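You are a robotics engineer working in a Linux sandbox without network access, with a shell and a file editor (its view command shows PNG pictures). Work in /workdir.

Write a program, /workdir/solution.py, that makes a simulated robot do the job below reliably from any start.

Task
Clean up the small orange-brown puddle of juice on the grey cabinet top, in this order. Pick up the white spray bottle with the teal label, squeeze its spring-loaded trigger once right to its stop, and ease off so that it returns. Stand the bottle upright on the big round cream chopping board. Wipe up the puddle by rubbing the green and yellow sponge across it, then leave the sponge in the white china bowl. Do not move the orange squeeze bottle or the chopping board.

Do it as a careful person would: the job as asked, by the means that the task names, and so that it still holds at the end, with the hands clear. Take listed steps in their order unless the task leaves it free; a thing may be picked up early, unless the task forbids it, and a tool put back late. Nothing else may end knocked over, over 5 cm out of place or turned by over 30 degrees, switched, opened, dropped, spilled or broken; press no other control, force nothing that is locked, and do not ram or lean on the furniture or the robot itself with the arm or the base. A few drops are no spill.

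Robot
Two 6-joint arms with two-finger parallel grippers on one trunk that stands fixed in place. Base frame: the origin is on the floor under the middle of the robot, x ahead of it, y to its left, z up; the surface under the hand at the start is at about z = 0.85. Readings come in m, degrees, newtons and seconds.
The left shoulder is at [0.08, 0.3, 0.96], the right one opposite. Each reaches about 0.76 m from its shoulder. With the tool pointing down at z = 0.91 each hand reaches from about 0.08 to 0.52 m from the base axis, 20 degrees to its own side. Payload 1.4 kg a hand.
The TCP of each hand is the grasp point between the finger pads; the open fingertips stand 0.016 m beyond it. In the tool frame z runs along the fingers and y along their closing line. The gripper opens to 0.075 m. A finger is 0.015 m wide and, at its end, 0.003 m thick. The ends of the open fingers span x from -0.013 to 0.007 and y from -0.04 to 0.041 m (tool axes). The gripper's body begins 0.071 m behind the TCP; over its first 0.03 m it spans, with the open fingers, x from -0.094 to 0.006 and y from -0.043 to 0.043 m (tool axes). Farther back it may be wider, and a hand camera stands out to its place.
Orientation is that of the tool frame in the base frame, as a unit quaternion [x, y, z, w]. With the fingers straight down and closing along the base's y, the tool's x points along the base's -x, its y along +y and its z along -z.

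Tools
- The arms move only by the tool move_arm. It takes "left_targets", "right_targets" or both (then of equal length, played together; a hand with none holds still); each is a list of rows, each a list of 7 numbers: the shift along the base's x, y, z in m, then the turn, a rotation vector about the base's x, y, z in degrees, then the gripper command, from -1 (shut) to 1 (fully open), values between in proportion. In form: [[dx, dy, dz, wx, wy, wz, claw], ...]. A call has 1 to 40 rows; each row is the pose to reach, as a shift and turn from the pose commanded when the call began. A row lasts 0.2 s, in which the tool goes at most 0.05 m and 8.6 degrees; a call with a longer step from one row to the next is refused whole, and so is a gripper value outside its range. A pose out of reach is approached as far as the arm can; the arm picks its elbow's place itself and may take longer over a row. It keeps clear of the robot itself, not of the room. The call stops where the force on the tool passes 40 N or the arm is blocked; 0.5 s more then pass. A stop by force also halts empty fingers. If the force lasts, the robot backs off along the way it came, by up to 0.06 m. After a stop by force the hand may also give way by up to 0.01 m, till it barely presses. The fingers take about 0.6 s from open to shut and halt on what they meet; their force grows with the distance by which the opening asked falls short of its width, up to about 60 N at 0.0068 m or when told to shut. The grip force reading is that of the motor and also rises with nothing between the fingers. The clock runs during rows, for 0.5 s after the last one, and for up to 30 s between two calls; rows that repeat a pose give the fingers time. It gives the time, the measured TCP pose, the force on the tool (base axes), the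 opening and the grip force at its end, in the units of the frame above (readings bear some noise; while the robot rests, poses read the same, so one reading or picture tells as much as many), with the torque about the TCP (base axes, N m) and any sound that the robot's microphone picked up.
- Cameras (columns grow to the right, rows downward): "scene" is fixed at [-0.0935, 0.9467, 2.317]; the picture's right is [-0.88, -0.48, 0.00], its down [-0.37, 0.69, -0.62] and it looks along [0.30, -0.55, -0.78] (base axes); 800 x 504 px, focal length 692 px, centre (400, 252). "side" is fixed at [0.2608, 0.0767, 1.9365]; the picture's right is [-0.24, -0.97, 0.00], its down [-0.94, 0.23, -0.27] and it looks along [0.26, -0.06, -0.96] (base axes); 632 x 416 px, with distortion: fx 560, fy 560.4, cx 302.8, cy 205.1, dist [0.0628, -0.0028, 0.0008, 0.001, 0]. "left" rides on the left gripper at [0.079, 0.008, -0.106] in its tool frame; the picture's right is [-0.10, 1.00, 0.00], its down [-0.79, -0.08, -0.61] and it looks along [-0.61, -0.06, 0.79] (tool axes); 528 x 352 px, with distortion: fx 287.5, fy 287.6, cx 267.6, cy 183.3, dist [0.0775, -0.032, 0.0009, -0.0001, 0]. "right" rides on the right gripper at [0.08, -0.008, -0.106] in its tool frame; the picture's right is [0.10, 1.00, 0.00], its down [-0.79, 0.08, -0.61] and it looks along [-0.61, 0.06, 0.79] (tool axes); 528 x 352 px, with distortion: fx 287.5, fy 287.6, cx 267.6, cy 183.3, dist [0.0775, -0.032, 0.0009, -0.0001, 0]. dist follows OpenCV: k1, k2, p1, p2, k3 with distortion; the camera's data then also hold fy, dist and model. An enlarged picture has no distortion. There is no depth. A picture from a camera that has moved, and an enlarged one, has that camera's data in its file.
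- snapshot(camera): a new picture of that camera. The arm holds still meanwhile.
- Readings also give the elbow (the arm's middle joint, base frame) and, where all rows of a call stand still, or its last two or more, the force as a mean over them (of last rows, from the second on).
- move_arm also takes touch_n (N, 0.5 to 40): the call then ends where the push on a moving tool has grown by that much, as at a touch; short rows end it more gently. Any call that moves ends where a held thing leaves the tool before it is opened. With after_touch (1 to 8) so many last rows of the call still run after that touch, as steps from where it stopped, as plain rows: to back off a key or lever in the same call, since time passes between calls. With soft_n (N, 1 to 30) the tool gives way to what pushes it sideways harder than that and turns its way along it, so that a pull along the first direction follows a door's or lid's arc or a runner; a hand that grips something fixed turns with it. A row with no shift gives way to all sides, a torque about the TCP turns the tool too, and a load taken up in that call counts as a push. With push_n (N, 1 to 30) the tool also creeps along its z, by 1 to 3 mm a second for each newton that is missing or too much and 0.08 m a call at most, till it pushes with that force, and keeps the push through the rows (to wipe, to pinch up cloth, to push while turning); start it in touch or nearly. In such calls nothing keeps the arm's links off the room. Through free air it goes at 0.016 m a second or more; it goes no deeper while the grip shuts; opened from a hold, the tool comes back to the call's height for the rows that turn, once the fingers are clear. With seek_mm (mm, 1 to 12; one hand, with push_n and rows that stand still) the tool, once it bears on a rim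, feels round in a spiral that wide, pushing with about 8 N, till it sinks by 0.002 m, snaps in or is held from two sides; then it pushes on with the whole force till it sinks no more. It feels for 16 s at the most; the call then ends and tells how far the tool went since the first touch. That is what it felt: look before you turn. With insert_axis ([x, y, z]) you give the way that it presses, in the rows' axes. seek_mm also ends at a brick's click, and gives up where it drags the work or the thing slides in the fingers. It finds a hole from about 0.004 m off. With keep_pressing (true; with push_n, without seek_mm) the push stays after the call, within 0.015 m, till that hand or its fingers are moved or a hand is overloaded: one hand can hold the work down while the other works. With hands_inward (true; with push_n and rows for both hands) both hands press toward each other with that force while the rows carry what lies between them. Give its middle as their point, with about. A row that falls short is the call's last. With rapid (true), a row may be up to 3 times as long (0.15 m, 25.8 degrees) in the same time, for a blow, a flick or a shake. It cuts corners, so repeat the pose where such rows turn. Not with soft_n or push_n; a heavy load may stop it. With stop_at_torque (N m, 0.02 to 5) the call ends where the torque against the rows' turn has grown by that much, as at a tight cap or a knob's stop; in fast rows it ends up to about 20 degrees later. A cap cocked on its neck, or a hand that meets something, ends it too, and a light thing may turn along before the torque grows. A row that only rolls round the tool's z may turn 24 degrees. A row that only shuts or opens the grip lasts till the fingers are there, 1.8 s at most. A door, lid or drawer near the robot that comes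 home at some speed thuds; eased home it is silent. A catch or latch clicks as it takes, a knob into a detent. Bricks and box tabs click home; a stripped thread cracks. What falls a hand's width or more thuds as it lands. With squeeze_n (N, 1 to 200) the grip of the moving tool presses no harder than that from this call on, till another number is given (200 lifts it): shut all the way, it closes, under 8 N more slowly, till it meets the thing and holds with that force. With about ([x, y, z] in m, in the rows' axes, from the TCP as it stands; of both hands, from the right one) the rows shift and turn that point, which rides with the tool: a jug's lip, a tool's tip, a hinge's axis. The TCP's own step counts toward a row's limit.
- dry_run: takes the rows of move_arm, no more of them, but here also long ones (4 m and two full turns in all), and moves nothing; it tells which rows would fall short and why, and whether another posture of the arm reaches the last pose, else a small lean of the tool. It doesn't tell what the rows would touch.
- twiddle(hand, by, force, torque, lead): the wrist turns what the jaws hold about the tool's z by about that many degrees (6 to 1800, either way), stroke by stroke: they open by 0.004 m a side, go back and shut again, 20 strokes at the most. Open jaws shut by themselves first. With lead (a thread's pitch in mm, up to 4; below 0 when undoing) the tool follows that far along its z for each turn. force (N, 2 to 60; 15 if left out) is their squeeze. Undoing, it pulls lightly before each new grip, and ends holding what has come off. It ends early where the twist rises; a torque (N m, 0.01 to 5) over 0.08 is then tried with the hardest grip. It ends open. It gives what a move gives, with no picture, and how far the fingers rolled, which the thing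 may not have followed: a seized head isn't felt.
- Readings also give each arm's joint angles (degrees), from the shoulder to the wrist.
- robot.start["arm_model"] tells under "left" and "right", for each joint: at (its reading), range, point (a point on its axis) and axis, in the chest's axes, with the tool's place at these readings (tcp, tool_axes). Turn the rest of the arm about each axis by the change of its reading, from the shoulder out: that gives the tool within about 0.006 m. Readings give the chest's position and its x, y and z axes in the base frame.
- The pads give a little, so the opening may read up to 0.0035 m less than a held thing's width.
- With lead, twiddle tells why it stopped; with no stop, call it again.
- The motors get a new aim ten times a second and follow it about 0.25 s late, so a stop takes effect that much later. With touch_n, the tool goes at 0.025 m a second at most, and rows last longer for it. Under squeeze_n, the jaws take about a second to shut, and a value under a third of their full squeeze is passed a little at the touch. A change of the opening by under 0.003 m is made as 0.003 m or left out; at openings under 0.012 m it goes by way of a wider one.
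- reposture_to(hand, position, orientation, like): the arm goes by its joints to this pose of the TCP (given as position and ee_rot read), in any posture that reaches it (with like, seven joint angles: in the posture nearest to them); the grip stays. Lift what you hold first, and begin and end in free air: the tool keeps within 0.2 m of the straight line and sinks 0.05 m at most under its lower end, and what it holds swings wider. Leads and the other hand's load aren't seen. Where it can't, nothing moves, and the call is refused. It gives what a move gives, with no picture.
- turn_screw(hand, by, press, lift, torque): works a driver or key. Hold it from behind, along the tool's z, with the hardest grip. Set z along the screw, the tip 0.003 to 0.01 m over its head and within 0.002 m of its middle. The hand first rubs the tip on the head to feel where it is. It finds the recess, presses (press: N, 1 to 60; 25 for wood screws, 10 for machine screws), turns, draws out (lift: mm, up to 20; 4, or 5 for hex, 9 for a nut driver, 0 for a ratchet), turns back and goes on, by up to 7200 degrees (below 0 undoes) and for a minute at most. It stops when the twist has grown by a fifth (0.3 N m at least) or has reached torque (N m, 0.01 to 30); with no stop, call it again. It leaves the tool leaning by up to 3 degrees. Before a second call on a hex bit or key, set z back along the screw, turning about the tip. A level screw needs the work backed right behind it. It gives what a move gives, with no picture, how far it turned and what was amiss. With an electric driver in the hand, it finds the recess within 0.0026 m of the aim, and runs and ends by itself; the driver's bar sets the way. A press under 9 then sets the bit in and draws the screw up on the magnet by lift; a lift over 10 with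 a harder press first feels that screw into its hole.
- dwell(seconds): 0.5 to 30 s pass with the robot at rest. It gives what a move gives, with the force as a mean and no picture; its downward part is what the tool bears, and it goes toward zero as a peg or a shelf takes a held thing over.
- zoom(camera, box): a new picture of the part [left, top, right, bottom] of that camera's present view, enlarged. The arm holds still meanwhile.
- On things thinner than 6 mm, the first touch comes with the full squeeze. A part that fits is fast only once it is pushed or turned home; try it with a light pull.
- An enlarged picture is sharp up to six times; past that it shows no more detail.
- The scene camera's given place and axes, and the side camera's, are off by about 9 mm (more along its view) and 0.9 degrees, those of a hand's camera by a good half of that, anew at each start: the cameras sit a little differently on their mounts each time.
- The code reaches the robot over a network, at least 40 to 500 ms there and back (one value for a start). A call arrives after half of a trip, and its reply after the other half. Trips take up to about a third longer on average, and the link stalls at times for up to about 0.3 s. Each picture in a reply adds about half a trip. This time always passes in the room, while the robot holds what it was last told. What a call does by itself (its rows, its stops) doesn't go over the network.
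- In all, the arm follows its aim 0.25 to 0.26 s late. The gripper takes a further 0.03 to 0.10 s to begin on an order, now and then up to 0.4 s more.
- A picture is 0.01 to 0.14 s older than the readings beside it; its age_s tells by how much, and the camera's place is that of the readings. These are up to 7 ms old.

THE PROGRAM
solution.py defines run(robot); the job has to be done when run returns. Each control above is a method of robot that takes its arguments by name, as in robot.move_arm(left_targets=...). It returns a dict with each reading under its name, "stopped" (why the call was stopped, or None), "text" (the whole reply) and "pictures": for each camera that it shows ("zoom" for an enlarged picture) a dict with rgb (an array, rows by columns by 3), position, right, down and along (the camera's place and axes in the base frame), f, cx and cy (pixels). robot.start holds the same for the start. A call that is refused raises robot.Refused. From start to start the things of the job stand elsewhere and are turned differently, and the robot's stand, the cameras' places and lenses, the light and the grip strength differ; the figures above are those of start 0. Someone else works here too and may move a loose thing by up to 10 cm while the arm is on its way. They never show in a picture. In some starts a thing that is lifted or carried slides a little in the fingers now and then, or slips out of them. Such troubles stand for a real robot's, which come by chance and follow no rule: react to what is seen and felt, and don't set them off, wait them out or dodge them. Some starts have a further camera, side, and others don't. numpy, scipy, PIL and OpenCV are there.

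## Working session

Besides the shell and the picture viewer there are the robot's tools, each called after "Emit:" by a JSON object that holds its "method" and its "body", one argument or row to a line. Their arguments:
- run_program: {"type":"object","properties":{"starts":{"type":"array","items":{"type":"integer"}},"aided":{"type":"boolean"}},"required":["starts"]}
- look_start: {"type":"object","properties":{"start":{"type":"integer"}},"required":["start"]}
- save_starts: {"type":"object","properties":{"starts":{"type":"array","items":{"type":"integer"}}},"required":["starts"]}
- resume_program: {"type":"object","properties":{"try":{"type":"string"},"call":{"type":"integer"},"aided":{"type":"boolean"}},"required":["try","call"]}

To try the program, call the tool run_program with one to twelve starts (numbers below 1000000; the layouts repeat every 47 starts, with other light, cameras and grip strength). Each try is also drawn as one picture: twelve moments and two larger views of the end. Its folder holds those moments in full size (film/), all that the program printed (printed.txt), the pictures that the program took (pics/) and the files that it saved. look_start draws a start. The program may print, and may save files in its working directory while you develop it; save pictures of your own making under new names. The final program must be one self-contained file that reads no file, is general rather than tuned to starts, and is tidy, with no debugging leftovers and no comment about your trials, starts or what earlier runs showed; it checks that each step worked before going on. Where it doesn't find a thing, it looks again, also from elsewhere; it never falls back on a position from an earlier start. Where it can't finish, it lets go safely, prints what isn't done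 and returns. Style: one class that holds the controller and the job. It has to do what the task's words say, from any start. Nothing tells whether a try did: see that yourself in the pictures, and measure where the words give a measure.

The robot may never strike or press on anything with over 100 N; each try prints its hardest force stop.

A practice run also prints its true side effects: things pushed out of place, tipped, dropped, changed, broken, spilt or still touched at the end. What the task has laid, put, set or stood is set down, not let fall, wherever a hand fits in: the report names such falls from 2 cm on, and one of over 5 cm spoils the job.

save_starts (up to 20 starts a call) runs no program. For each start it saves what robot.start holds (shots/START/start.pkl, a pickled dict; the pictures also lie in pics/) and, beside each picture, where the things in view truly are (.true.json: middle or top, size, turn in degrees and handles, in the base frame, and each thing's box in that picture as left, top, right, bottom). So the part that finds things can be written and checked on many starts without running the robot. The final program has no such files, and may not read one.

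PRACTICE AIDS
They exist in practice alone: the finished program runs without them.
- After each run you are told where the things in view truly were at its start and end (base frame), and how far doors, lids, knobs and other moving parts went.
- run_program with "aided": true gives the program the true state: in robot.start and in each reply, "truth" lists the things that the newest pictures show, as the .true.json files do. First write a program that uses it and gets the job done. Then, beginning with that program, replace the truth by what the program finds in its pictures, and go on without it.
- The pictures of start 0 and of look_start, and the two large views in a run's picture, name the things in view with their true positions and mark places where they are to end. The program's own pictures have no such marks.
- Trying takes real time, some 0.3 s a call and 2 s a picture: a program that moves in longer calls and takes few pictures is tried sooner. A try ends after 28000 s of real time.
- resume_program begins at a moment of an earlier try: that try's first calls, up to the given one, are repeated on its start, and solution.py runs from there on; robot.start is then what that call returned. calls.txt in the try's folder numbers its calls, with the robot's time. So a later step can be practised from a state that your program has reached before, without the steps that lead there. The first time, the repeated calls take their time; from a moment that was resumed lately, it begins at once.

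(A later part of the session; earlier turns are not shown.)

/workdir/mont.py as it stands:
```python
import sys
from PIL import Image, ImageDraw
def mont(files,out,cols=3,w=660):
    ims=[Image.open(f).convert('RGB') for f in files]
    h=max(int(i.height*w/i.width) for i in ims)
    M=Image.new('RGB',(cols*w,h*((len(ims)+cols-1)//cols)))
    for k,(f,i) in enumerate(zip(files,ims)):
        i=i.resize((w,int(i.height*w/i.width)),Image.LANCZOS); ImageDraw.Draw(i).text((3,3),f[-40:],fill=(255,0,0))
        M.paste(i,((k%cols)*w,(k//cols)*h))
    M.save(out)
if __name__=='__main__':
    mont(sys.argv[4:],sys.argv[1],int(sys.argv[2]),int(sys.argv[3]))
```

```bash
            raise RuntimeError("the sponge is out of reach")
        seen = self.reach_for(hand, SPONGE, grasp, away, 0.07, [(0.042, 0.003), (0.0, 0.003)])
        if seen is None:
            return
        resting = levelled(SHAPES[SPONGE], seen, self.level_at(place_of(seen)))
        if self.take_hold(hand, SPONGE, inv(self.aimed(hand)) @ resting, 14):
            self.line(hand, self.aimed(hand) @ shift(*0.035 * away), 0.008)
        else:
            self.release(hand, away, 0.07)

    def strokes(self, hand, points):
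        """Poses of the tool that rub the sponge to and fro over the points, clear of all else."""
        in_tool, board, middle = self.held[hand][1], place_of(self.things[BOARD]), points.mean(axis=0)
        options = []
        for heading, scale in product(range(0, 360, 15), (1.0, 0.6)):
            frame = shift(*middle[:2], TOP + 0.014) @ turn(Z, heading)
            length, width = np.abs(carry(inv(frame), points)[:, :2]).max(axis=0)
            lane, swing = scale * max(0.008, length - 0.018), scale * (width + 0.018)
            corners = frame @ shift(lane * np.array([0, 0, 1, 1, 0, -1, -1, 0, 0]), swing * (-1) ** np.arange(9))
            poses = np.concatenate([corners[:1]] + [between(a, b, 0.012, 5) for a, b in zip(corners, corners[1:])])
            rim = norm((carry(poses, SHAPES[SPONGE]["parts"][0][1]) - board)[..., :2], axis=-1).min(axis=1)
            outward = (place_of(poses) - board) * (1, 1, 0)
            outward *= (np.maximum(BOARD_RADIUS + 0.004 - rim, 0) / norm(outward, axis=1))[:, None]
            joints = joints_for(hand, shift(*outward.T) @ poses @ inv(in_tool))
            cost = strain(joints).max() + np.abs(joints[0] - self.aim[hand]).max() / 150 + 4 * (1 - scale)
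            if np.isfinite(cost):
                options.append((cost + self.crowding(hand, joints[::3], ("top", BOARD)), joints))
        cost, joints = min(options, key=lambda option: option[0], default=(np.inf, None))
        if not np.isfinite(cost):
            raise RuntimeError("the puddle is out of reach")
        return joints

    def juice_left(self):
        """Points in and round the puddle that are still wet, or None if no camera sees them all."""
        middle = self.puddle.mean(axis=0)
        grid = surface_grid(*(middle[:2, None] + (-0.055, 0.056)), 0.002)
        near = (norm(grid - middle, axis=-1) < 0.055) & (self.level_at(grid) == TOP)
        near &= norm(grid - place_of(self.things[BOARD]), axis=-1) > BOARD_RADIUS + 0.025
        wet, covered = np.zeros_like(near), np.zeros_like(near)
        for camera in self.offset:
            juice, seen = juice_on_top(self.screened(self.zoom(camera, middle - 0.12, middle + 0.12)), grid)
            seen = cv2.erode(seen.astype(np.uint8), np.ones((7, 7), np.uint8)) > 0
            wet |= (cv2.blur(juice, (3, 3)) > 0.15) & seen & near
            covered |= seen
        if wet.sum() < 8 and covered[near].mean() < 0.9:
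            return None
        return grid[wet] if wet.sum() >= 8 else grid[:0, 0]

    def wipe(self, hand, points, force):
        """Rub the sponge across the points and lift it; false if that was cut short."""
        path = self.strokes(hand, points)
        start = tool_pose(hand, path[0])
        done = (self.travel(hand, joints_for(hand, shift(z=0.035) @ start))
                and self.line(hand, start, 0.007) and self.stay(hand, 2, load=-force) and self.follow(hand, path))
        self.stay(hand, 2, load=0.0)
        return self.line(hand, shift(z=0.04) @ self.aimed(hand)) and done

    def check_puddle(self, hand):
        """Move the sponge out of the cameras' way and give the points that are still wet."""
        here, middle = self.aimed(hand), self.puddle.mean(axis=0)
        view = make_view(self.robot.start["pictures"]["scene"], shift(*self.offset["scene"]))
        rays = np.linspace(middle, view["place"], 40)
        dx, dy, dz = combinations(np.arange(-0.16, 0.17, 0.04), np.arange(-0.16, 0.17, 0.04), (0.0, 0.04))
        joints = joints_for(hand, shift(dx, dy, dz) @ here)
        blocking = ramp(sphere_gap(self.body(hand, joints), (rays, np.zeros(len(rays)))), 0.08, 0.02)
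        cost = strain(joints) + self.crowding(hand, joints[:, None], ("top",)) + 6 * blocking + np.hypot(dx, dy)
        cost += 1 - self.footing(place_of(tool_pose(hand, joints))) + 5 * dz
        for index in np.argsort(cost)[[0, 4, 12]]:
            if np.isfinite(cost[index]) and self.travel(hand, joints[index]):
                points = self.juice_left()
                if points is not None:
                    return points
        return self.puddle

    def put_in_bowl(self, hand):
        """One try at setting the sponge down in the bowl."""
        self.look(SAUCE, BOWL)
        bowl, in_tool = self.things[BOWL], self.held[hand][1]
        heading, tip, lean, dx, dy = combinations(range(0, 360, 10), range(-60, 61, 10), (-30, -15, 0, 15, 30),
                                                  (-0.012, 0.0), (0.0, 0.012))
        tilted = turn(Z, heading) @ turn(X, lean) @ turn(Y, tip)
        height = 0.034 + 0.02 * np.sin(np.radians(tilt_of(tilted)))
        tools = shift(*place_of(bowl)) @ shift(dx, dy, height) @ tilted @ inv(in_tool)
        joints = joints_for(hand, np.stack([shift(z=rise) @ tools for rise in (0, 0.03, 0.065)], axis=1))
        cost = strain(joints).max(axis=1) + (tip / 30) ** 2 + (lean / 20) ** 2 + np.hypot(dx, dy) / 0.03
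        order = np.argsort(cost)[:min(2500, np.isfinite(cost).sum())]
        rim = spheres_of(BOWL, bowl)
        gap = sphere_gap(arm_spheres(hand, joints[order, 0]), (rim[:, :3], rim[:, 3]))
        cost[order] += self.crowding(hand, joints[order], (BOWL, "top")) + 6 * ramp(gap, 0.006, -0.01)
        if not np.isfinite(cost[order]).any():
            raise RuntimeError("the bowl is out of reach")
        best = order[cost[order].argmin()]
        if not self.travel(hand, joints[best, -1]) or not self.settle(hand, 0.004):
            return
        self.look(BOWL)
        if apart(bowl, self.things[BOWL])[0] < 0.015 and self.line(hand, tools[best], 0.007):
            self.release(hand, self.aimed(hand)[Z, :3], 0.065)

    def sponge_is_in_bowl(self):
        self.look(BOWL)
        middle = place_of(self.things[BOWL]) + (0, 0, 0.045)
        for camera in self.offset:
            view = self.zoom(camera, middle - 0.12, middle + 0.12)
            inside = np.vstack([lathe((0.0, radius)) for radius in (0.01, 0.02, 0.03, 0.04)]) + middle
            if sample(colour_map(view, "sponge"), project(view, inside)).mean() > 0.3:
                return True
        return False

    def do_sponge(self):
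        hand = min(HANDS, key=lambda each: norm(place_of(self.things[BOWL]) - BASES[each]))
        wet, rounds = None, 0
        for _ in range(20):
            if not self.holds(hand):
                self.pick_sponge(hand)
            elif "wipe up the puddle" in self.to_do and rounds < 5:
                if self.wipe(hand, self.puddle if wet is None else wet, 4.0 + rounds):
                    wet, rounds = self.check_puddle(hand), rounds + 1
                    if not len(wet):
                        self.to_do.remove("wipe up the puddle")
            else:
                self.put_in_bowl(hand)
            if not self.holds(hand):
                if self.opening[hand] < OPEN:
                    self.release(hand, self.aimed(hand)[Z, :3], 0.04)
                self.park(hand)
                if rounds and self.sponge_is_in_bowl():
                    return self.to_do.remove("leave the sponge in the bowl")
        raise RuntimeError("the sponge could not be handled")

    # ------------------------------------------------------------ the whole job

    def let_go(self):
        """Set down what is still held and draw both arms back."""
        for hand in HANDS:
            if self.holds(hand):
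                name, in_tool = self.held[hand]
                pose = self.aimed(hand) @ in_tool
                drop = pose[Z, 3] - levelled(SHAPES[name], pose, self.level_at(place_of(pose)))[Z, 3]
                self.line(hand, shift(z=-drop) @ self.aimed(hand), 0.005)
                self.stay(hand, 6, load=0.0)
                self.release(hand, BACK, 0.08)
        for hand in HANDS:
            self.park(hand)

    def work(self):
        try:
            self.prepare()
            self.find(*SHAPES)
            self.locate_puddle()
            self.do_bottle()
            self.do_sponge()
        except (RuntimeError, self.robot.Refused) as trouble:
            print("Stopping:", trouble)
        self.let_go()
        print("Not done: " + "; ".join(self.to_do) + "." if self.to_do else "The job is done.")


def run(robot):
    Cleaner(robot).work()
E
cat > src/z_debug.py <<'E'


# ======================= DEBUG APPENDIX (not in the final program)
import time as _t, json as _json, pickle as _pk, traceback as _tb, os as _os
np.set_printoptions(suppress=True, linewidth=250, precision=3)
_LOG = [None]; _C = [None]; _T = {}; _D = [0]; _N = [0]
def _log(*a):
    if _LOG[0] is None: _LOG[0] = open('log.txt', 'w')
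    print('%3d' % _N[0], ' ' * _D[0] + ' '.join(str(x) for x in a), file=_LOG[0], flush=True)
def _f(x):
    if isinstance(x, np.ndarray):
        if x.shape == (4, 4):
            if abs(x[2, 2]) > .9 and x[2, 2] > 0: e = rotation_of(x).as_euler('ZYX', degrees=True); k = 'o'
            else: e = (rotation_of(x).as_euler('ZXY', degrees=True) - (0, 0, 90))[[0, 2, 1]]; k = 't'
            return '<%.4f %.4f %.4f %s %.0f %.0f %.0f>' % (*x[:3, 3], k, *e)
        return str(np.round(x, 3 if np.abs(x).max(initial=0) < 5 else 0)).replace('. ', ' ') if x.size <= 6 else 'arr%s' % (x.shape,)
    if isinstance(x, (tuple, list)): return '(' + ','.join(_f(y) for y in x[:5]) + ')'
    if isinstance(x, dict): return 'view' if 'rgb' in x else '{' + ','.join(k + ':' + _f(v) for k, v in x.items()) + '}'
    if isinstance(x, float): return '%.4g' % x
    return str(x)
_NM = {BOTTLE: 'spray bottle', SPONGE: 'sponge', SAUCE: 'chilli squeeze bottle', BOWL: 'china bowl', BOARD: 'chopping board'}
def _true(n):
    t = _T.get(_NM[n])
    if not t: return ''
    s = 'TRUE %s yaw %s tilt %s' % (t['centre'], t.get('yaw'), t.get('tilt'))
    if 'corners' in t:
        k = np.array(t['corners'])[:, :2]; e = max([k[1] - k[0], k[2] - k[1]], key=norm); s = 'TRUE %s yaw %.0f top %s' % (t['centre'], np.degrees(np.arctan2(e[1], e[0])) % 180, t.get('top_z'))
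    if n == BOTTLE and 'spray bottle trigger' in _T: s += ' trig %s' % _T['spray bottle trigger']['now']
    return s
def _wrap(name, enter=True):
    fn = getattr(Cleaner, name)
    def w(self, *a, **k):
        if enter: _log('>', name, *map(_f, a))
        _D[0] += 1; t0 = _t.process_time()
        try: r = fn(self, *a, **k)
        finally: _D[0] -= 1
        dt = _t.process_time() - t0
        tr = [_true(x) for x in a if isinstance(x, str) and x in _NM] if name in ('spot', 'sight_of') else []
        _log('<', name, *([] if enter else [_f(x) for x in a if isinstance(x, str)]), '=', _f(r), *tr, '%.0fs' % dt if dt > 3 else '')
        return r
    setattr(Cleaner, name, w)
for _n in 'prepare pick_bottle squeeze_trigger stand_on_board pick_sponge wipe check_puddle put_in_bowl let_go realign travel close_in release step_clear stand_up'.split():
    if hasattr(Cleaner, _n): _wrap(_n)
for _n in 'spot sight_of head_grasps sponge_grasps calibrate take_hold juice_left sponge_is_in_bowl bottle_is_on_board locate_puddle trigger_angle'.split():
    if hasattr(Cleaner, _n): _wrap(_n, False)
_route = Cleaner.route
def _r(self, hand, goal):
    t0 = _t.process_time(); c = _route(self, hand, goal)
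    if c is None: _log('route NONE', self.clearance(hand, np.array([self.aim[hand], goal])))
    else:
        g = self.clearance(hand, np.vstack([np.linspace(a, b, 20) for a, b in zip(c, c[1:])])); _log('route gaps %.3f %.3f %.3f' % (g[0], g.min(), g[-1]), '%.1fs' % (_t.process_time() - t0))
    return c
Cleaner.route = _r
_track = track
def track(view, shape, pose, reach):
    r = _track(view, shape, pose, reach); im = view['rgb'].copy()
    for p, col in ((pose, (255, 255, 0)), (r[1], (255, 0, 255))):
        if p is not None:
            for u in project(view, carry(p, outline(view, shape, p)[0])): im[int(round(u[1])), int(round(u[0]))] = col
    im[cv2.Canny(hidden_map(view, 9) * 255, 50, 100) > 0] = (0, 255, 0)
    cv2.imwrite('fit_%03d.png' % _N[0], im[..., ::-1])
    _pk.dump((dict(view, maps={}), shape['colour'], pose, reach), open('fit_%03d.pkl' % _N[0], 'wb'))
    return r
class _Spy:
    def __init__(s, r):
        s.r = r; s.start = r.start; s.Refused = r.Refused
        if NOSIDE: s.start = dict(r.start, pictures={k: v for k, v in r.start['pictures'].items() if k != 'side'})
        for t in r.start.get('truth', []): _T[t['name']] = t
    def __getattr__(s, n):
        def w(**k):
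            o = getattr(s.r, n)(**k); _N[0] += 1
            for t in o.get('truth', []): _T[t['name']] = t
            if n == 'move_arm':
                h = 'left' if 'left_targets' in k else 'right'; c = _C[0]; old = c.now; c.now = o
                ex = [l for l in o['text'].split('\n') if not l.startswith(('left_', 'right_', 'chest', 'time_s')) and 'allow a turn' not in l]
                _log('.', o['time_s'], h[0], len(k[h + '_targets']), _f(c.tool(h)), 'e', np.round((place_of(c.tool(h)) - place_of(c.aimed(h))) * 1000).astype(int), 'dq', np.round(c.joints(h) - c.aim[h], 1), 'F%.0f' % norm(o[h + '_ft_force']), 'w', o[h + '_grip_width'], o[h + '_gripper_force'], ex or '')
                c.now = old
            return o
        return w
def run(robot):
    c = _C[0] = Cleaner(_Spy(robot))
    try: c.work()
    except Exception: _log(_tb.format_exc()); print(_tb.format_exc()[-600:])
    _log('END', c.to_do, 'mount', _f(c.mount), 'offset', _f(c.offset), 'cpu %.0f' % _t.process_time())
E
cat > build.py <<'E'
import sys
s=''.join(open(f'src/{n}.py').read() for n in ('a_head','b_arm','c_vision','d_job'))
if 'final' not in sys.argv:
    s+='\nNOSIDE=%s\n'%('noside' in sys.argv)+open('src/z_debug.py').read()
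    for a in sys.argv[1:]:
        if a.endswith('.py'): s+=open(a).read()
open('solution.py','w').write(s); compile(s,'solution.py','exec'); print(len(s.split('\n')),'lines')
E
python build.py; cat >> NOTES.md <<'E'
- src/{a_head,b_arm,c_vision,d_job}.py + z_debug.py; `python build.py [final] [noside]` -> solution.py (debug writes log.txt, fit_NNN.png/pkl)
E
```

```text
1478 lines
```

Emit:
{"method": "run_program", "body": {
  "starts": [1],
  "aided": true
}}

```text
start 1: the program ran to its end; ended at 268 s after 148 calls; force stops 0; side effects: none; picture: runs/010_start1/film.png
truly, at the start (base frame, m): spray bottle middle [0.698, -0.126, 0.985], turned -163.0 degrees; spray bottle trigger middle [0.734, -0.116, 1.075], turned to -0.0 degrees (shut 0.0, open 20.0); chopping board middle [0.62, 0.137, 0.858], turned -179.0 degrees; sponge middle [0.555, -0.243, 0.866]; china bowl middle [0.71, -0.367, 0.878], turned -3.0 degrees; chilli squeeze bottle middle [0.561, -0.388, 0.955], turned 110.0 degrees; cabinet drawer middle [0.599, 0.183, 0.688], slid to 0.0 (shut 0.0, open 0.26); freezer door middle [0.387, -0.715, 1.005], turned to 0.0 degrees (shut 0.0, open 110.0); tall cabinet door middle [0.494, -0.221, 0.466], turned to 0.0 degrees (shut 0.0, open 88.0)
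truly, at the end (base frame, m): spray bottle middle [0.617, 0.102, 1.001], turned -145.0 degrees; spray bottle trigger middle [0.647, 0.123, 1.091], turned to -0.0 degrees (shut 0.0, open 20.0); chopping board middle [0.62, 0.137, 0.858], turned -179.0 degrees; sponge middle [0.715, -0.365, 0.876]; china bowl middle [0.71, -0.365, 0.878], turned -5.0 degrees; chilli squeeze bottle middle [0.561, -0.388, 0.955], turned 110.0 degrees; spice jar middle [0.513, -0.528, 1.28], turned -118.0 degrees; spice jar middle [0.565, -0.496, 1.278], turned -115.0 degrees
truly, parts that move: spray bottle trigger turns from 0 (shut) to 20 (open) degrees: -0 at the start, -0 to 20 on the way, -0 at the end; cabinet drawer slides from 0 (shut) to 260 (open) mm: 0 at the start, 0 to 0 on the way, 0 at the end; freezer door turns from 0 (shut) to 110 (open) degrees: 0 at the start, 0 to 0 on the way, 0 at the end; tall cabinet door turns from 0 (shut) to 88 (open) degrees: 0 at the start, 0 to 0 on the way, 0 at the end
The job is done.
```

```bash
cd /workdir && grep -v "travel\|< close_in\|< release" runs/010_start1/log.txt | cut -c1-190 | sed 's/  */ /g' | head -150
```

```text
 0 > prepare
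 0 < spot board = (0.9267,<0.6335 0.1154 0.8500 o -5 0 0>) TRUE [0.62, 0.137, 0.858] yaw -179.0 tilt 0 
 0 < spot board = (0.9625,<0.6180 0.1219 0.8500 o 1 0 0>) TRUE [0.62, 0.137, 0.858] yaw -179.0 tilt 0 
 0 < spot spray bottle = (0.7735,<0.7104 -0.1347 0.8500 o 15 0 0>) TRUE [0.698, -0.126, 0.985] yaw -163.0 tilt 0 trig -0.0 5s
 0 < spot spray bottle = (0.5018,<0.6961 -0.1402 0.8500 o 17 0 0>) TRUE [0.698, -0.126, 0.985] yaw -163.0 tilt 0 trig -0.0 
 0 < spot squeeze bottle = (0.7466,<0.5787 -0.4105 0.8500 o 12 0 0>) TRUE [0.561, -0.388, 0.955] yaw 110.0 tilt 0 
 0 < spot squeeze bottle = (0.7215,<0.5583 -0.4062 0.8500 o -1 0 0>) TRUE [0.561, -0.388, 0.955] yaw 110.0 tilt 0 
 0 < spot sponge = (0.8273,<0.5719 -0.2604 0.8660 o 168 0 0>) TRUE [0.555, -0.243, 0.866] yaw 168 top 0.882 
 0 < spot sponge = (0.9308,<0.5565 -0.2559 0.8660 o -12 0 0>) TRUE [0.555, -0.243, 0.866] yaw 168 top 0.882 
 0 < spot bowl = (0.7564,<0.7299 -0.3793 0.8500 o 3 0 0>) TRUE [0.71, -0.367, 0.878] yaw -3.0 tilt 0 
 0 < spot bowl = (0.8626,<0.7099 -0.3771 0.8500 o 2 0 0>) TRUE [0.71, -0.367, 0.878] yaw -3.0 tilt 0 
 0 > step_clear left
 1 . 11.6 l 5 <0.3944 0.3027 0.9455 t -0 -269 0> e [-1 0 -1] dq [-0. 0.3 -0. 0.2 -0. -0. ] F4 w 0.075 0.0 
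 1 < step_clear = True 
 1 route gaps 0.079 0.079 0.115 0.0s
 2 . 14.6 l 10 <0.3071 0.2769 1.0618 t -5 27 -0> e [ 0 -1 3] dq [ 0.2 -0.3 -0.1 -0.2 0.7 -0.2] F5 w 0.075 0.1 
 3 < calibrate left = False 
 3 route gaps 0.115 0.115 0.115 0.0s
 4 . 17.3 l 5 <0.2080 0.2882 1.0320 t -5 54 1> e [ 0 1 -1] dq [-0. 0.6 -0.2 0.2 -0.3 0.5] F6 w 0.075 0.1 
 5 < calibrate left = False 
 5 route gaps 0.115 0.115 0.115 0.0s
 6 . 20.0 l 5 <0.3048 0.2773 1.0598 t -5 28 -1> e [-2 -1 1] dq [ 0.1 -0.8 0.2 0.2 0.5 -0.5] F1 w 0.075 0.0 
 6 > step_clear right
 7 . 22.6 r 8 <0.3967 -0.2354 0.9436 t 1 90 0> e [-1 1 -1] dq [ 0.3 -0.1 0.4 -0.2 0.1 0.1] F4 w 0.075 0.0 
 7 < step_clear = True 
 7 route gaps 0.062 0.062 0.081 0.0s
 8 . 25.6 r 10 <0.2955 -0.2251 1.0592 t 18 28 -0> e [ 0 -2 0] dq [-0.4 -0.4 0.2 0. -0. -0.1] F3 w 0.075 0.0 
 9 < calibrate right = False 
 9 route gaps 0.081 0.068 0.069 0.0s
 10 . 28.3 r 5 <0.2016 -0.2531 1.0316 t 18 54 -0> e [ 0 1 -1] dq [ 1. 0.8 -0.1 0.1 0.8 0.7] F5 w 0.075 0.1 
 11 < calibrate right = False 
 11 route gaps 0.069 0.068 0.081 0.0s
 12 . 31.0 r 5 <0.2947 -0.2252 1.0617 t 18 28 -0> e [-1 -2 3] dq [-0.2 -0.6 -0.2 0.4 0.1 -0.3] F3 w 0.075 0.1 
 14 < spot board = (0.03266,<0.5843 0.0793 0.8500 o -0 0 0>) TRUE [0.62, 0.137, 0.858] yaw -179.0 tilt 0 
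 14 < spot board = (0.9637,<0.6242 0.1207 0.8500 o 1 0 0>) TRUE [0.62, 0.137, 0.858] yaw -179.0 tilt 0 
 14 < spot spray bottle = (0.7995,<0.6998 -0.1293 0.8500 o 14 0 0>) TRUE [0.698, -0.126, 0.985] yaw -163.0 tilt 0 trig -0.0 6s
 14 < spot spray bottle = (0.5352,<0.7024 -0.1417 0.8500 o 16 0 0>) TRUE [0.698, -0.126, 0.985] yaw -163.0 tilt 0 trig -0.0 
 14 < spot squeeze bottle = (0.8114,<0.5699 -0.4087 0.8500 o 4 0 0>) TRUE [0.561, -0.388, 0.955] yaw 110.0 tilt 0 
 14 < spot squeeze bottle = (0.6932,<0.5652 -0.4070 0.8500 o -14 0 0>) TRUE [0.561, -0.388, 0.955] yaw 110.0 tilt 0 
 14 < spot sponge = (0.7431,<0.5657 -0.2580 0.8660 o -10 0 0>) TRUE [0.555, -0.243, 0.866] yaw 168 top 0.882 
 14 < spot sponge = (0.9369,<0.5633 -0.2575 0.8660 o -12 0 0>) TRUE [0.555, -0.243, 0.866] yaw 168 top 0.882 
 14 < spot bowl = (0.5901,<0.7195 -0.3771 0.8500 o -4 0 0>) TRUE [0.71, -0.367, 0.878] yaw -3.0 tilt 0 
 14 < spot bowl = (0.8269,<0.7161 -0.3788 0.8500 o -3 0 0>) TRUE [0.71, -0.367, 0.878] yaw -3.0 tilt 0 
 14 < prepare = None 21s
 15 < spot board = (0.03531,<0.6556 0.0784 0.8500 o -2 0 0>) TRUE [0.62, 0.137, 0.858] yaw -179.0 tilt 0 
 15 < spot spray bottle = (0.7781,<0.6979 -0.1297 0.8500 o 14 0 0>) TRUE [0.698, -0.126, 0.985] yaw -163.0 tilt 0 trig -0.0 
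 15 < spot squeeze bottle = (0.8107,<0.5680 -0.4085 0.8500 o -1 0 0>) TRUE [0.561, -0.388, 0.955] yaw 110.0 tilt 0 
 15 < spot sponge = (0.692,<0.5635 -0.2600 0.8660 o 167 0 0>) TRUE [0.555, -0.243, 0.866] yaw 168 top 0.882 
 15 < spot bowl = (0.5715,<0.7180 -0.3775 0.8500 o 1 0 0>) TRUE [0.71, -0.367, 0.878] yaw -3.0 tilt 0 
 16 < spot board = (0.9665,<0.6253 0.1209 0.8500 o 1 0 0>) TRUE [0.62, 0.137, 0.858] yaw -179.0 tilt 0 
 16 < spot bowl = (0.8389,<0.7171 -0.3784 0.8500 o -3 0 0>) TRUE [0.71, -0.367, 0.878] yaw -3.0 tilt 0 
 18 < locate_puddle = None 
 18 > pick_bottle (left,right)
 19 < spot board = (0.04804,<0.6733 0.0925 0.8500 o 0 0 0>) TRUE [0.62, 0.137, 0.858] yaw -179.0 tilt 0 
 19 < spot spray bottle = (0.762,<0.6980 -0.1298 0.8500 o 14 0 0>) TRUE [0.698, -0.126, 0.985] yaw -163.0 tilt 0 trig -0.0 
 19 < spot squeeze bottle = (0.8011,<0.5680 -0.4088 0.8500 o 2 0 0>) TRUE [0.561, -0.388, 0.955] yaw 110.0 tilt 0 
 19 < spot sponge = (0.7462,<0.5635 -0.2593 0.8660 o -12 0 0>) TRUE [0.555, -0.243, 0.866] yaw 168 top 0.882 
 19 < spot bowl = (0.5847,<0.7180 -0.3775 0.8500 o 1 0 0>) TRUE [0.71, -0.367, 0.878] yaw -3.0 tilt 0 
 20 < spot board = (0.9665,<0.6253 0.1209 0.8500 o 1 0 0>) TRUE [0.62, 0.137, 0.858] yaw -179.0 tilt 0 
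 20 < spot bowl = (0.8297,<0.7170 -0.3784 0.8500 o -1 0 0>) TRUE [0.71, -0.367, 0.878] yaw -3.0 tilt 0 
 21 < head_grasps left = (inf,<0.0020 0.0000 0.2540 t -45 -8 0>,<0.0020 0.0000 0.2540 t -0 -8 0>) 
 21 < head_grasps right = (0.1224,<0.0020 0.0000 0.2540 t -0 4 0>,<0.0020 0.0000 0.2540 t -0 4 0>) 
 21 route gaps 0.115 0.072 0.072 0.0s
 22 . 52.7 r 9 <0.5818 -0.1529 1.1113 t 12 4 0> e [-1 0 -1] dq [-0. -0.2 0.3 0. -0.2 0. ] F6 w 0.075 0.1 
 23 < spot spray bottle = (0.7902,<0.6979 -0.1296 0.8500 o 14 0 0>) TRUE [0.698, -0.126, 0.985] yaw -163.0 tilt 0 trig -0.0 
 23 > close_in right spray bottle <0.6981 -0.1281 0.8500 o 12 0 0> <0.0020 0.0000 0.2540 t -0 4 0> [ 0 0 -1.] ((0.075,0.005),(0,0.003))
 24 < sight_of right spray bottle = <0.7136 -0.1185 0.8608 o 13 -0 1> TRUE [0.698, -0.126, 0.985] yaw -163.0 tilt 0 trig -0.0 
 25 . 56.9 r 8 <0.6406 -0.1378 1.1198 t 13 4 1> e [-1 0 0] dq [ 0. -0.2 0.2 -0. -0.2 -0.1] F6 w 0.075 0.0 
 26 < sight_of right spray bottle = <0.7080 -0.1187 0.8586 o 12 -0 1> TRUE [0.698, -0.126, 0.985] yaw -163.0 tilt 0 trig -0.0 
 27 . 60.4 r 9 <0.7091 -0.1220 1.1133 t 12 4 1> e [-1 0 1] dq [-0. -0.4 0.6 -0.4 -0.2 -0.1] F9 w 0.075 0.0 
 28 < sight_of right spray bottle = <0.7028 -0.1202 0.8577 o 12 0 1> TRUE [0.698, -0.126, 0.985] yaw -163.0 tilt 0 trig -0.0 
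 28 > realign [0.007 0.006 0.008]
 28 < realign = None 
 29 . 63.0 r 2 <0.7091 -0.1212 1.1132 t 12 4 1> e [-1 0 1] dq [-0. -0.3 0.4 -0.2 -0.3 0.5] F8 w 0.0239 50.1 
 29 < take_hold right spray bottle = True 
 30 . 65.2 r 6 <0.7089 -0.1212 1.1190 t 12 4 1> e [-1 0 -4] dq [-0. -0.2 0.6 0.1 -0.3 -0. ] F12 w 0.0239 50.0 
 31 . 67.1 r 5 <0.7102 -0.1205 1.1477 t 12 5 1> e [ 0 1 -10] dq [ 0. 0.1 1.1 -0.2 -0.2 0. ] F14 w 0.0239 49.6 
 32 . 68.5 r 2 <0.7106 -0.1220 1.1545 t 12 5 1> e [ 1 0 -3] dq [-0.1 0.5 -1. 1.4 -0.1 -0. ] F10 w 0.0239 49.6 
 32 < pick_bottle = right 
 32 > squeeze_trigger right
 33 . 72.5 r 15 <0.6248 0.0267 1.1454 t 26 5 1> e [ 3 1 -12] dq [-0. 1.1 -0.4 0.8 0.2 0.4] F12 w 0.0239 49.5 
 34 . 73.8 r 2 <0.6214 0.0253 1.1540 t 26 4 1> e [-1 0 -4] dq [ 0. -0. 0.3 0.3 -0.1 -0.1] F10 w 0.0239 50.2 
 34 route gaps 0.115 0.063 0.063 0.0s
 35 . 77.8 l 15 <0.5881 0.1217 1.0726 t -64 -15 -0> e [ 0 -1 1] dq [-0.1 -0.2 -0.1 0.7 -0. 0.1] F8 w 0.075 0.0 
 35 > close_in left spray bottle <0.6200 0.0250 0.8950 o 26 0 0> <0.0140 0.0048 0.2027 t -90 -15 0> [ 0 0 -1.] ((0.04,0.003),(0,0.002))
 36 < sight_of left spray bottle = <0.6095 0.0094 0.8711 o 27 4 -1> TRUE [0.612, 0.013, 1.02] yaw -153.0 tilt 2 trig -0.0 
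 37 . 81.3 l 9 <0.6110 0.0616 1.0622 t -63 -16 -4> e [-1 -1 1] dq [-0.1 -0.3 0.2 0.4 -0.1 0.3] F6 w 0.075 0.0 
 38 < sight_of left spray bottle = <0.6074 0.0127 0.8716 o 26 4 1> TRUE [0.612, 0.013, 1.02] yaw -153.0 tilt 2 trig -0.0 
 39 . 84.2 l 6 <0.6292 0.0261 1.0742 t -63 -14 -4> e [-1 -1 1] dq [-0.1 -0.3 0.3 -0.1 -0.2 -0.3] F11 w 0.075 0.2 
 40 . 85.6 l 2 <0.6311 0.0280 1.0741 t -63 -14 -3> e [1 1 1] dq [ 0.2 0. -0.2 0. 0.1 -0. ] F5 w 0.075 0.1 
 41 . 87.0 l 2 <0.6300 0.0260 1.0735 t -64 -14 -3> e [ 0 -1 0] dq [-0.1 0.1 -0.1 -0.3 0. -0. ] F1 w 0.075 0.1 
 42 < sight_of left spray bottle = None TRUE [0.611, 0.013, 1.02] yaw -153.0 tilt 2 trig -0.0 
 43 . 90.5 l 9 <0.5837 0.1158 1.0411 t -63 -14 -4> e [ 0 -1 -6] dq [-0.1 0.5 0.3 -0.1 -0.1 0.2] F6 w 0.075 0.0 
 43 < squeeze_trigger = False 
 43 > squeeze_trigger right
 44 . 91.7 r 1 <0.6218 0.0240 1.1543 t 26 4 1> e [ 0 -1 -3] dq [-0.1 -0.1 0.3 0.3 -0.1 -0.2] F13 w 0.0239 49.9 
 44 route gaps 0.045 0.045 0.063 0.0s
 45 . 93.0 l 1 <0.5894 0.1218 1.0676 t -64 -15 -0> e [ 1 0 -4] dq [-0. 0.5 -0.3 0.6 0.3 0.2] F2 w 0.075 0.1 
 45 > close_in left spray bottle <0.6200 0.0250 0.8950 o 26 0 0> <0.0140 0.0048 0.2027 t -90 -15 0> [ 0 0 -1.] ((0.04,0.003),(0,0.002))
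 46 < sight_of left spray bottle = <0.6095 0.0113 0.8713 o 28 4 -1> TRUE [0.612, 0.013, 1.021] yaw -153.0 tilt 2 trig -0.0 
 47 . 96.3 l 8 <0.6107 0.0627 1.0604 t -63 -16 -3> e [ 0 -2 -1] dq [-0.2 0.1 -0. 0.2 0. 0.5] F6 w 0.075 0.0 
 48 . 97.7 l 2 <0.6120 0.0653 1.0617 t -62 -16 -3> e [1 1 0] dq [ 0.1 0.1 -0.2 0.2 0. 0.3] F4 w 0.075 0.1 
 49 < sight_of left spray bottle = <0.6094 0.0152 0.8735 o 27 3 1> TRUE [0.612, 0.013, 1.021] yaw -153.0 tilt 2 trig -0.0 
 50 . 99.7 l 1 <0.6142 0.0641 1.0613 t -63 -14 -4> e [ 1 0 -4] dq [ 0.1 0.5 -0.2 -0.1 0. -0.4] F5 w 0.075 0.0 
 51 . 101.0 l 2 <0.6129 0.0623 1.0629 t -63 -14 -4> e [ 0 -1 -2] dq [-0.1 0.3 -0.1 -0.1 0. -0.4] F3 w 0.075 0.0 
 52 . 102.5 l 2 <0.6139 0.0647 1.0646 t -63 -14 -3> e [ 1 1 -1] dq [ 0.1 -0. -0.1 0.5 0.1 0.4] F4 w 0.075 0.0 
 53 < sight_of left spray bottle = <0.6090 0.0168 0.8749 o 27 3 1> TRUE [0.612, 0.013, 1.022] yaw -153.0 tilt 2 trig -0.0 
 54 . 105.3 l 5 <0.6298 0.0317 1.0815 t -62 -14 -3> e [-1 2 5] dq [ 0.1 -0.7 0.2 0.2 0.1 0.4] F5 w 0.075 0.0 
 55 . 106.7 l 2 <0.6311 0.0303 1.0790 t -63 -14 -3> e [0 0 2] dq [ 0. 0. -0.3 -0.2 0.1 -0.1] F5 w 0.075 0.0 
 56 . 108.1 l 2 <0.6308 0.0295 1.0748 t -63 -14 -3> e [ 0 -1 -2] dq [-0. 0.1 -0.1 0.4 0.1 0. ] F3 w 0.075 0.0 
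 57 . 109.5 l 2 <0.6309 0.0301 1.0738 t -62 -14 -4> e [ 0 0 -3] dq [-0. 0. 0.4 0.1 -0.3 -0. ] F8 w 0.075 0.1 
 58 . 110.9 l 2 <0.6310 0.0307 1.0763 t -63 -14 -3> e [0 1 0] dq [ 0.1 0.2 -0. -0.5 0.1 -0. ] F3 w 0.075 0.1 
 59 < sight_of left spray bottle = <0.6094 0.0140 0.8773 o 26 3 1> TRUE [0.612, 0.013, 1.023] yaw -153.0 tilt 2 trig -0.0 
 60 . 112.8 l 1 <0.6297 0.0273 1.0804 t -63 -14 -3> e [-1 0 1] dq [-0.1 -0.4 0.5 -0.1 -0.3 0.5] F4 w 0.075 0.0 
 61 . 114.2 l 2 <0.6315 0.0283 1.0814 t -63 -14 -3> e [1 1 2] dq [ 0.1 -0.1 -0.4 0.4 0. 0.2] F6 w 0.075 0.2 
 62 . 115.6 l 2 <0.6297 0.0265 1.0802 t -64 -15 -3> e [-1 -1 1] dq [-0.1 0. 0. -0.5 0. -0.3] F2 w 0.075 0.0 
 63 . 117.0 l 2 <0.6317 0.0286 1.0759 t -63 -14 -3> e [ 1 1 -3] dq [ 0.1 0.2 -0. 0.2 0. -0.1] F2 w 0.075 0.0 
 64 . 118.4 l 2 <0.6305 0.0261 1.0764 t -64 -14 -3> e [ 0 -1 -3] dq [-0.1 0.3 0. -0.2 -0. 0.1] F6 w 0.075 0.0 
 65 < sight_of left spray bottle = None TRUE [0.613, 0.013, 1.024] yaw -153.0 tilt 2 trig -0.0 
 66 . 122.0 l 9 <0.5844 0.1166 1.0504 t -64 -14 -3> e [ 0 -1 -3] dq [-0. 0.6 -0.1 -0.6 0.1 -0.6] F3 w 0.075 0.1 
 66 < squeeze_trigger = False 
 66 > squeeze_trigger right
 67 . 123.3 r 1 <0.6212 0.0250 1.1588 t 26 4 1> e [-1 0 1] dq [-0. -0.2 -0. 0.2 -0.2 0. ] F8 w 0.0239 50.2 
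 67 route gaps 0.051 0.051 0.063 0.0s
 68 . 124.7 l 1 <0.5881 0.1239 1.0714 t -64 -15 -0> e [0 2 0] dq [ 0.2 0. -0.1 0.2 0.4 -0.2] F5 w 0.075 0.1 
 68 > close_in left spray bottle <0.6200 0.0250 0.8950 o 26 0 0> <0.0140 0.0048 0.2027 t -90 -15 0> [ 0 0 -1.] ((0.04,0.003),(0,0.002))
 69 < sight_of left spray bottle = <0.6112 0.0125 0.8754 o 28 3 -1> TRUE [0.613, 0.014, 1.025] yaw -153.0 tilt 2 trig -0.0 
 70 . 128.1 l 8 <0.6103 0.0638 1.0668 t -62 -16 -3> e [-1 0 1] dq [ 0. -0.1 -0. 0.1 0.3 -0.2] F5 w 0.075 0.0 
 71 < sight_of left spray bottle = <0.6102 0.0146 0.8767 o 27 3 1> TRUE [0.613, 0.014, 1.025] yaw -153.0 tilt 2 trig -0.0 
 72 . 130.0 l 1 <0.6119 0.0608 1.0681 t -63 -14 -3> e [ 0 -1 -1] dq [ 0. 0.2 -0.3 0. 0.3 -0.5] F4 w 0.075 0.0 
 73 < sight_of left spray bottle = <0.6090 0.0142 0.8777 o 27 3 1> TRUE [0.613, 0.014, 1.025] yaw -153.0 tilt 2 trig -0.0 
 74 . 132.8 l 5 <0.6293 0.0266 1.0815 t -63 -14 -3> e [-1 -1 2] dq [ 0. 0.1 -0.4 -0.2 0.5 -0.2] F2 w 0.075 0.1 
 75 . 134.2 l 2 <0.6302 0.0274 1.0765 t -63 -14 -3> e [ 0 0 -3] dq [-0. 0.1 0.2 -0. -0.1 -0. ] F3 w 0.075 0.1 
 76 . 135.6 l 2 <0.6303 0.0272 1.0756 t -63 -14 -3> e [ 0 0 -4] dq [-0. 0. 0.2 0.5 -0.1 0.2] F2 w 0.075 0.1 
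 77 . 136.9 l 2 <0.6301 0.0274 1.0823 t -63 -15 -3> e [0 0 3] dq [ 0. 0.1 -0.3 -0.5 0.1 -0.2] F3 w 0.075 0.1 
 78 . 138.2 l 2 <0.6299 0.0276 1.0782 t -63 -14 -3> e [ 0 0 -1] dq [-0. -0.1 0.3 -0.1 -0.1 0.3] F1 w 0.075 0.0 
 79 < sight_of left spray bottle = None TRUE [0.613, 0.014, 1.025] yaw -153.0 tilt 2 trig -0.0 
 80 . 141.8 l 9 <0.5825 0.1166 1.0527 t -63 -14 -3> e [ 0 0 -1] dq [-0. -0.1 0.3 0.1 -0.2 0.1] F8 w 0.075 0.0 
 80 < squeeze_trigger = False 
 80 > squeeze_trigger right
 81 . 143.1 r 1 <0.6218 0.0242 1.1585 t 26 4 1> e [ 0 -1 1] dq [-0.1 -0.2 -0. 0.2 -0.1 0. ] F7 w 0.0239 49.7 
 81 route gaps 0.052 0.052 0.063 0.0s
 82 . 144.2 l 1 <0.5873 0.1228 1.0726 t -64 -15 -0> e [-1 1 1] dq [-0. -0.3 0.5 -0.3 -0.4 -0. ] F9 w 0.075 0.0 
 82 > close_in left spray bottle <0.6200 0.0250 0.8950 o 26 0 0> <0.0140 0.0048 0.2027 t -90 -15 0> [ 0 0 -1.] ((0.04,0.003),(0,0.002))
 83 < sight_of left spray bottle = <0.6119 0.0120 0.8752 o 28 3 -1> TRUE [0.612, 0.014, 1.025] yaw -153.0 tilt 2 trig -0.0 
 84 . 147.6 l 8 <0.6103 0.0640 1.0680 t -62 -16 -3> e [-1 0 2] dq [ 0. -0.3 0.2 -0.2 0.2 -0.2] F7 w 0.075 0.2 
 85 . 148.9 l 2 <0.6107 0.0632 1.0669 t -62 -16 -3> e [-1 -1 1] dq [-0.1 -0.1 0.1 -0.3 0.1 -0.1] F5 w 0.075 0.0 
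 86 < sight_of left spray bottle = <0.6083 0.0151 0.8762 o 27 3 1> TRUE [0.612, 0.014, 1.024] yaw -153.0 tilt 2 trig -0.0 
 87 . 151.9 l 6 <0.6293 0.0274 1.0794 t -63 -14 -3> e [-1 0 1] dq [-0. -0.1 0.1 -0.4 -0.1 -0.2] F8 w 0.075 0.0 
 88 . 153.2 l 2 <0.6305 0.0273 1.0785 t -63 -14 -3> e [1 0 1] dq [-0. -0. -0.2 0.4 -0.1 0.1] F7 w 0.075 0.0 
```

View /workdir/runs/010_start1/film.png

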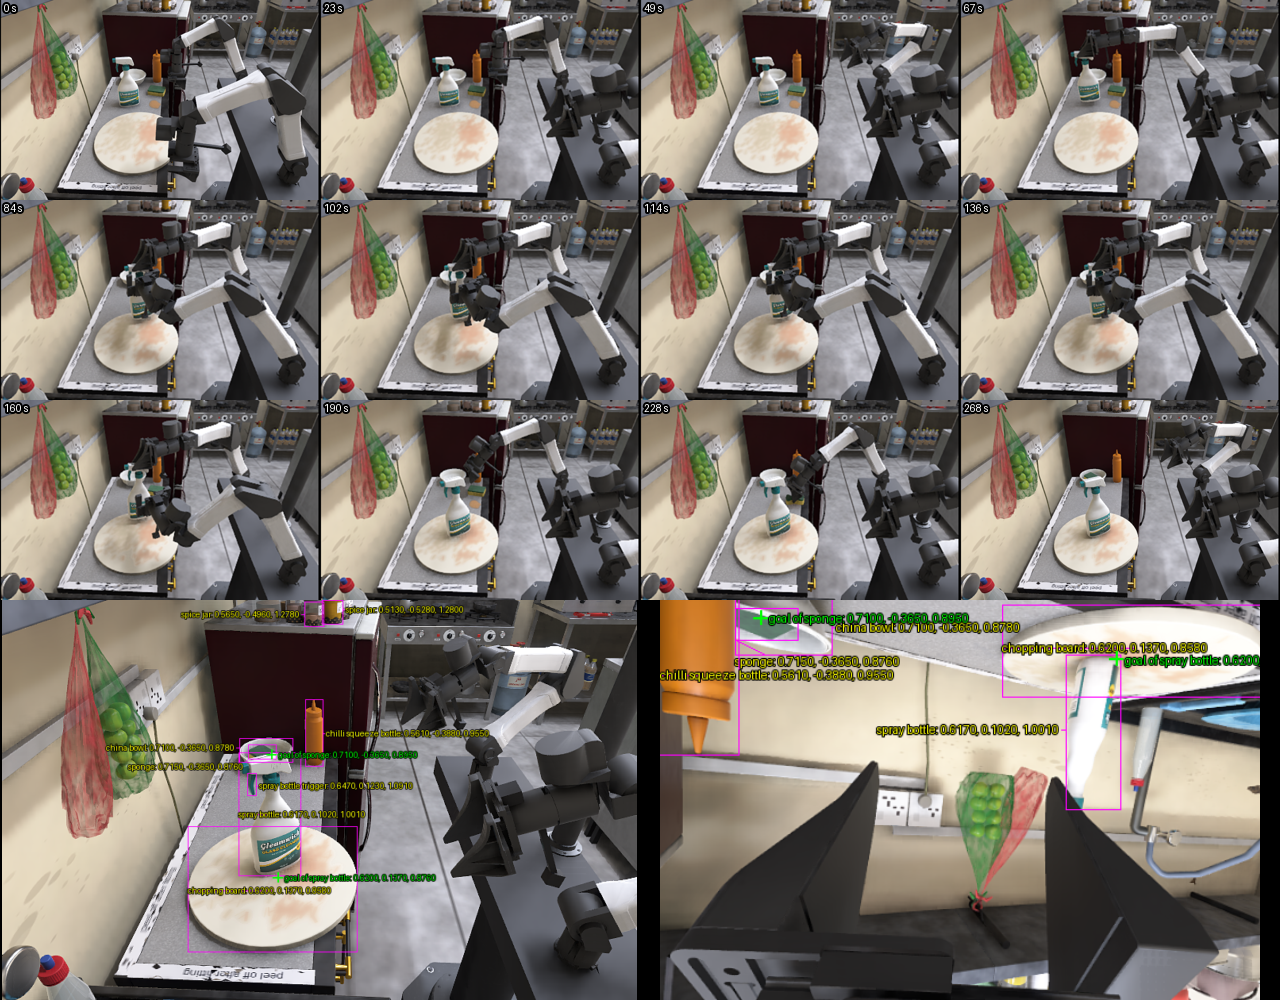

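```bash
cd /workdir && R=runs/010_start1; ls $R | tr '\n' ' '; python mont.py v/a.png 3 640 $R/pics/003_left.png $R/pics/013_zoom.png $R/fit_024.png $R/fit_028.png $R/fit_038.png $R/fit_042.png $(ls $R/fit_1*.png | head -3); cat $R/pics/013_zoom.json
```

```text
calls.txt film film.png fit_024.pkl fit_024.png fit_026.pkl fit_026.png fit_028.pkl fit_028.png fit_036.pkl fit_036.png fit_038.pkl fit_038.png fit_042.pkl fit_042.png fit_046.pkl fit_046.png fit_049.pkl fit_049.png fit_053.pkl fit_053.png fit_059.pkl fit_059.png fit_065.pkl fit_065.png fit_069.pkl fit_069.png fit_071.pkl fit_071.png fit_073.pkl fit_073.png fit_079.pkl fit_079.png fit_083.pkl fit_083.png fit_086.pkl fit_086.png fit_089.pkl fit_089.png fit_110.pkl fit_110.png fit_113.pkl fit_113.png fit_116.pkl fit_116.png fit_118.pkl fit_118.png fit_121.pkl fit_121.png fit_123.pkl fit_123.png log.txt pics printed.txt solution.py Traceback (most recent call last):
  File "/workdir/mont.py", line 12, in <module>
    mont(sys.argv[4:],sys.argv[1],int(sys.argv[2]),int(sys.argv[3]))
    ~~~~^^^^^^^^^^^^^^^^^^^^^^^^^^^^^^^^^^^^^^^^^^^^^^^^^^^^^^^^^^^^
  File "/workdir/mont.py", line 4, in mont
    ims=[Image.open(f).convert('RGB') for f in files]
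         ~~~~~~~~~~^^^
    fp = builtins.open(filename, "rb")
FileNotFoundError: [Errno 2] No such file or directory: 'runs/010_start1/pics/003_left.png'
cat: runs/010_start1/pics/013_zoom.json: No such file or directory
```

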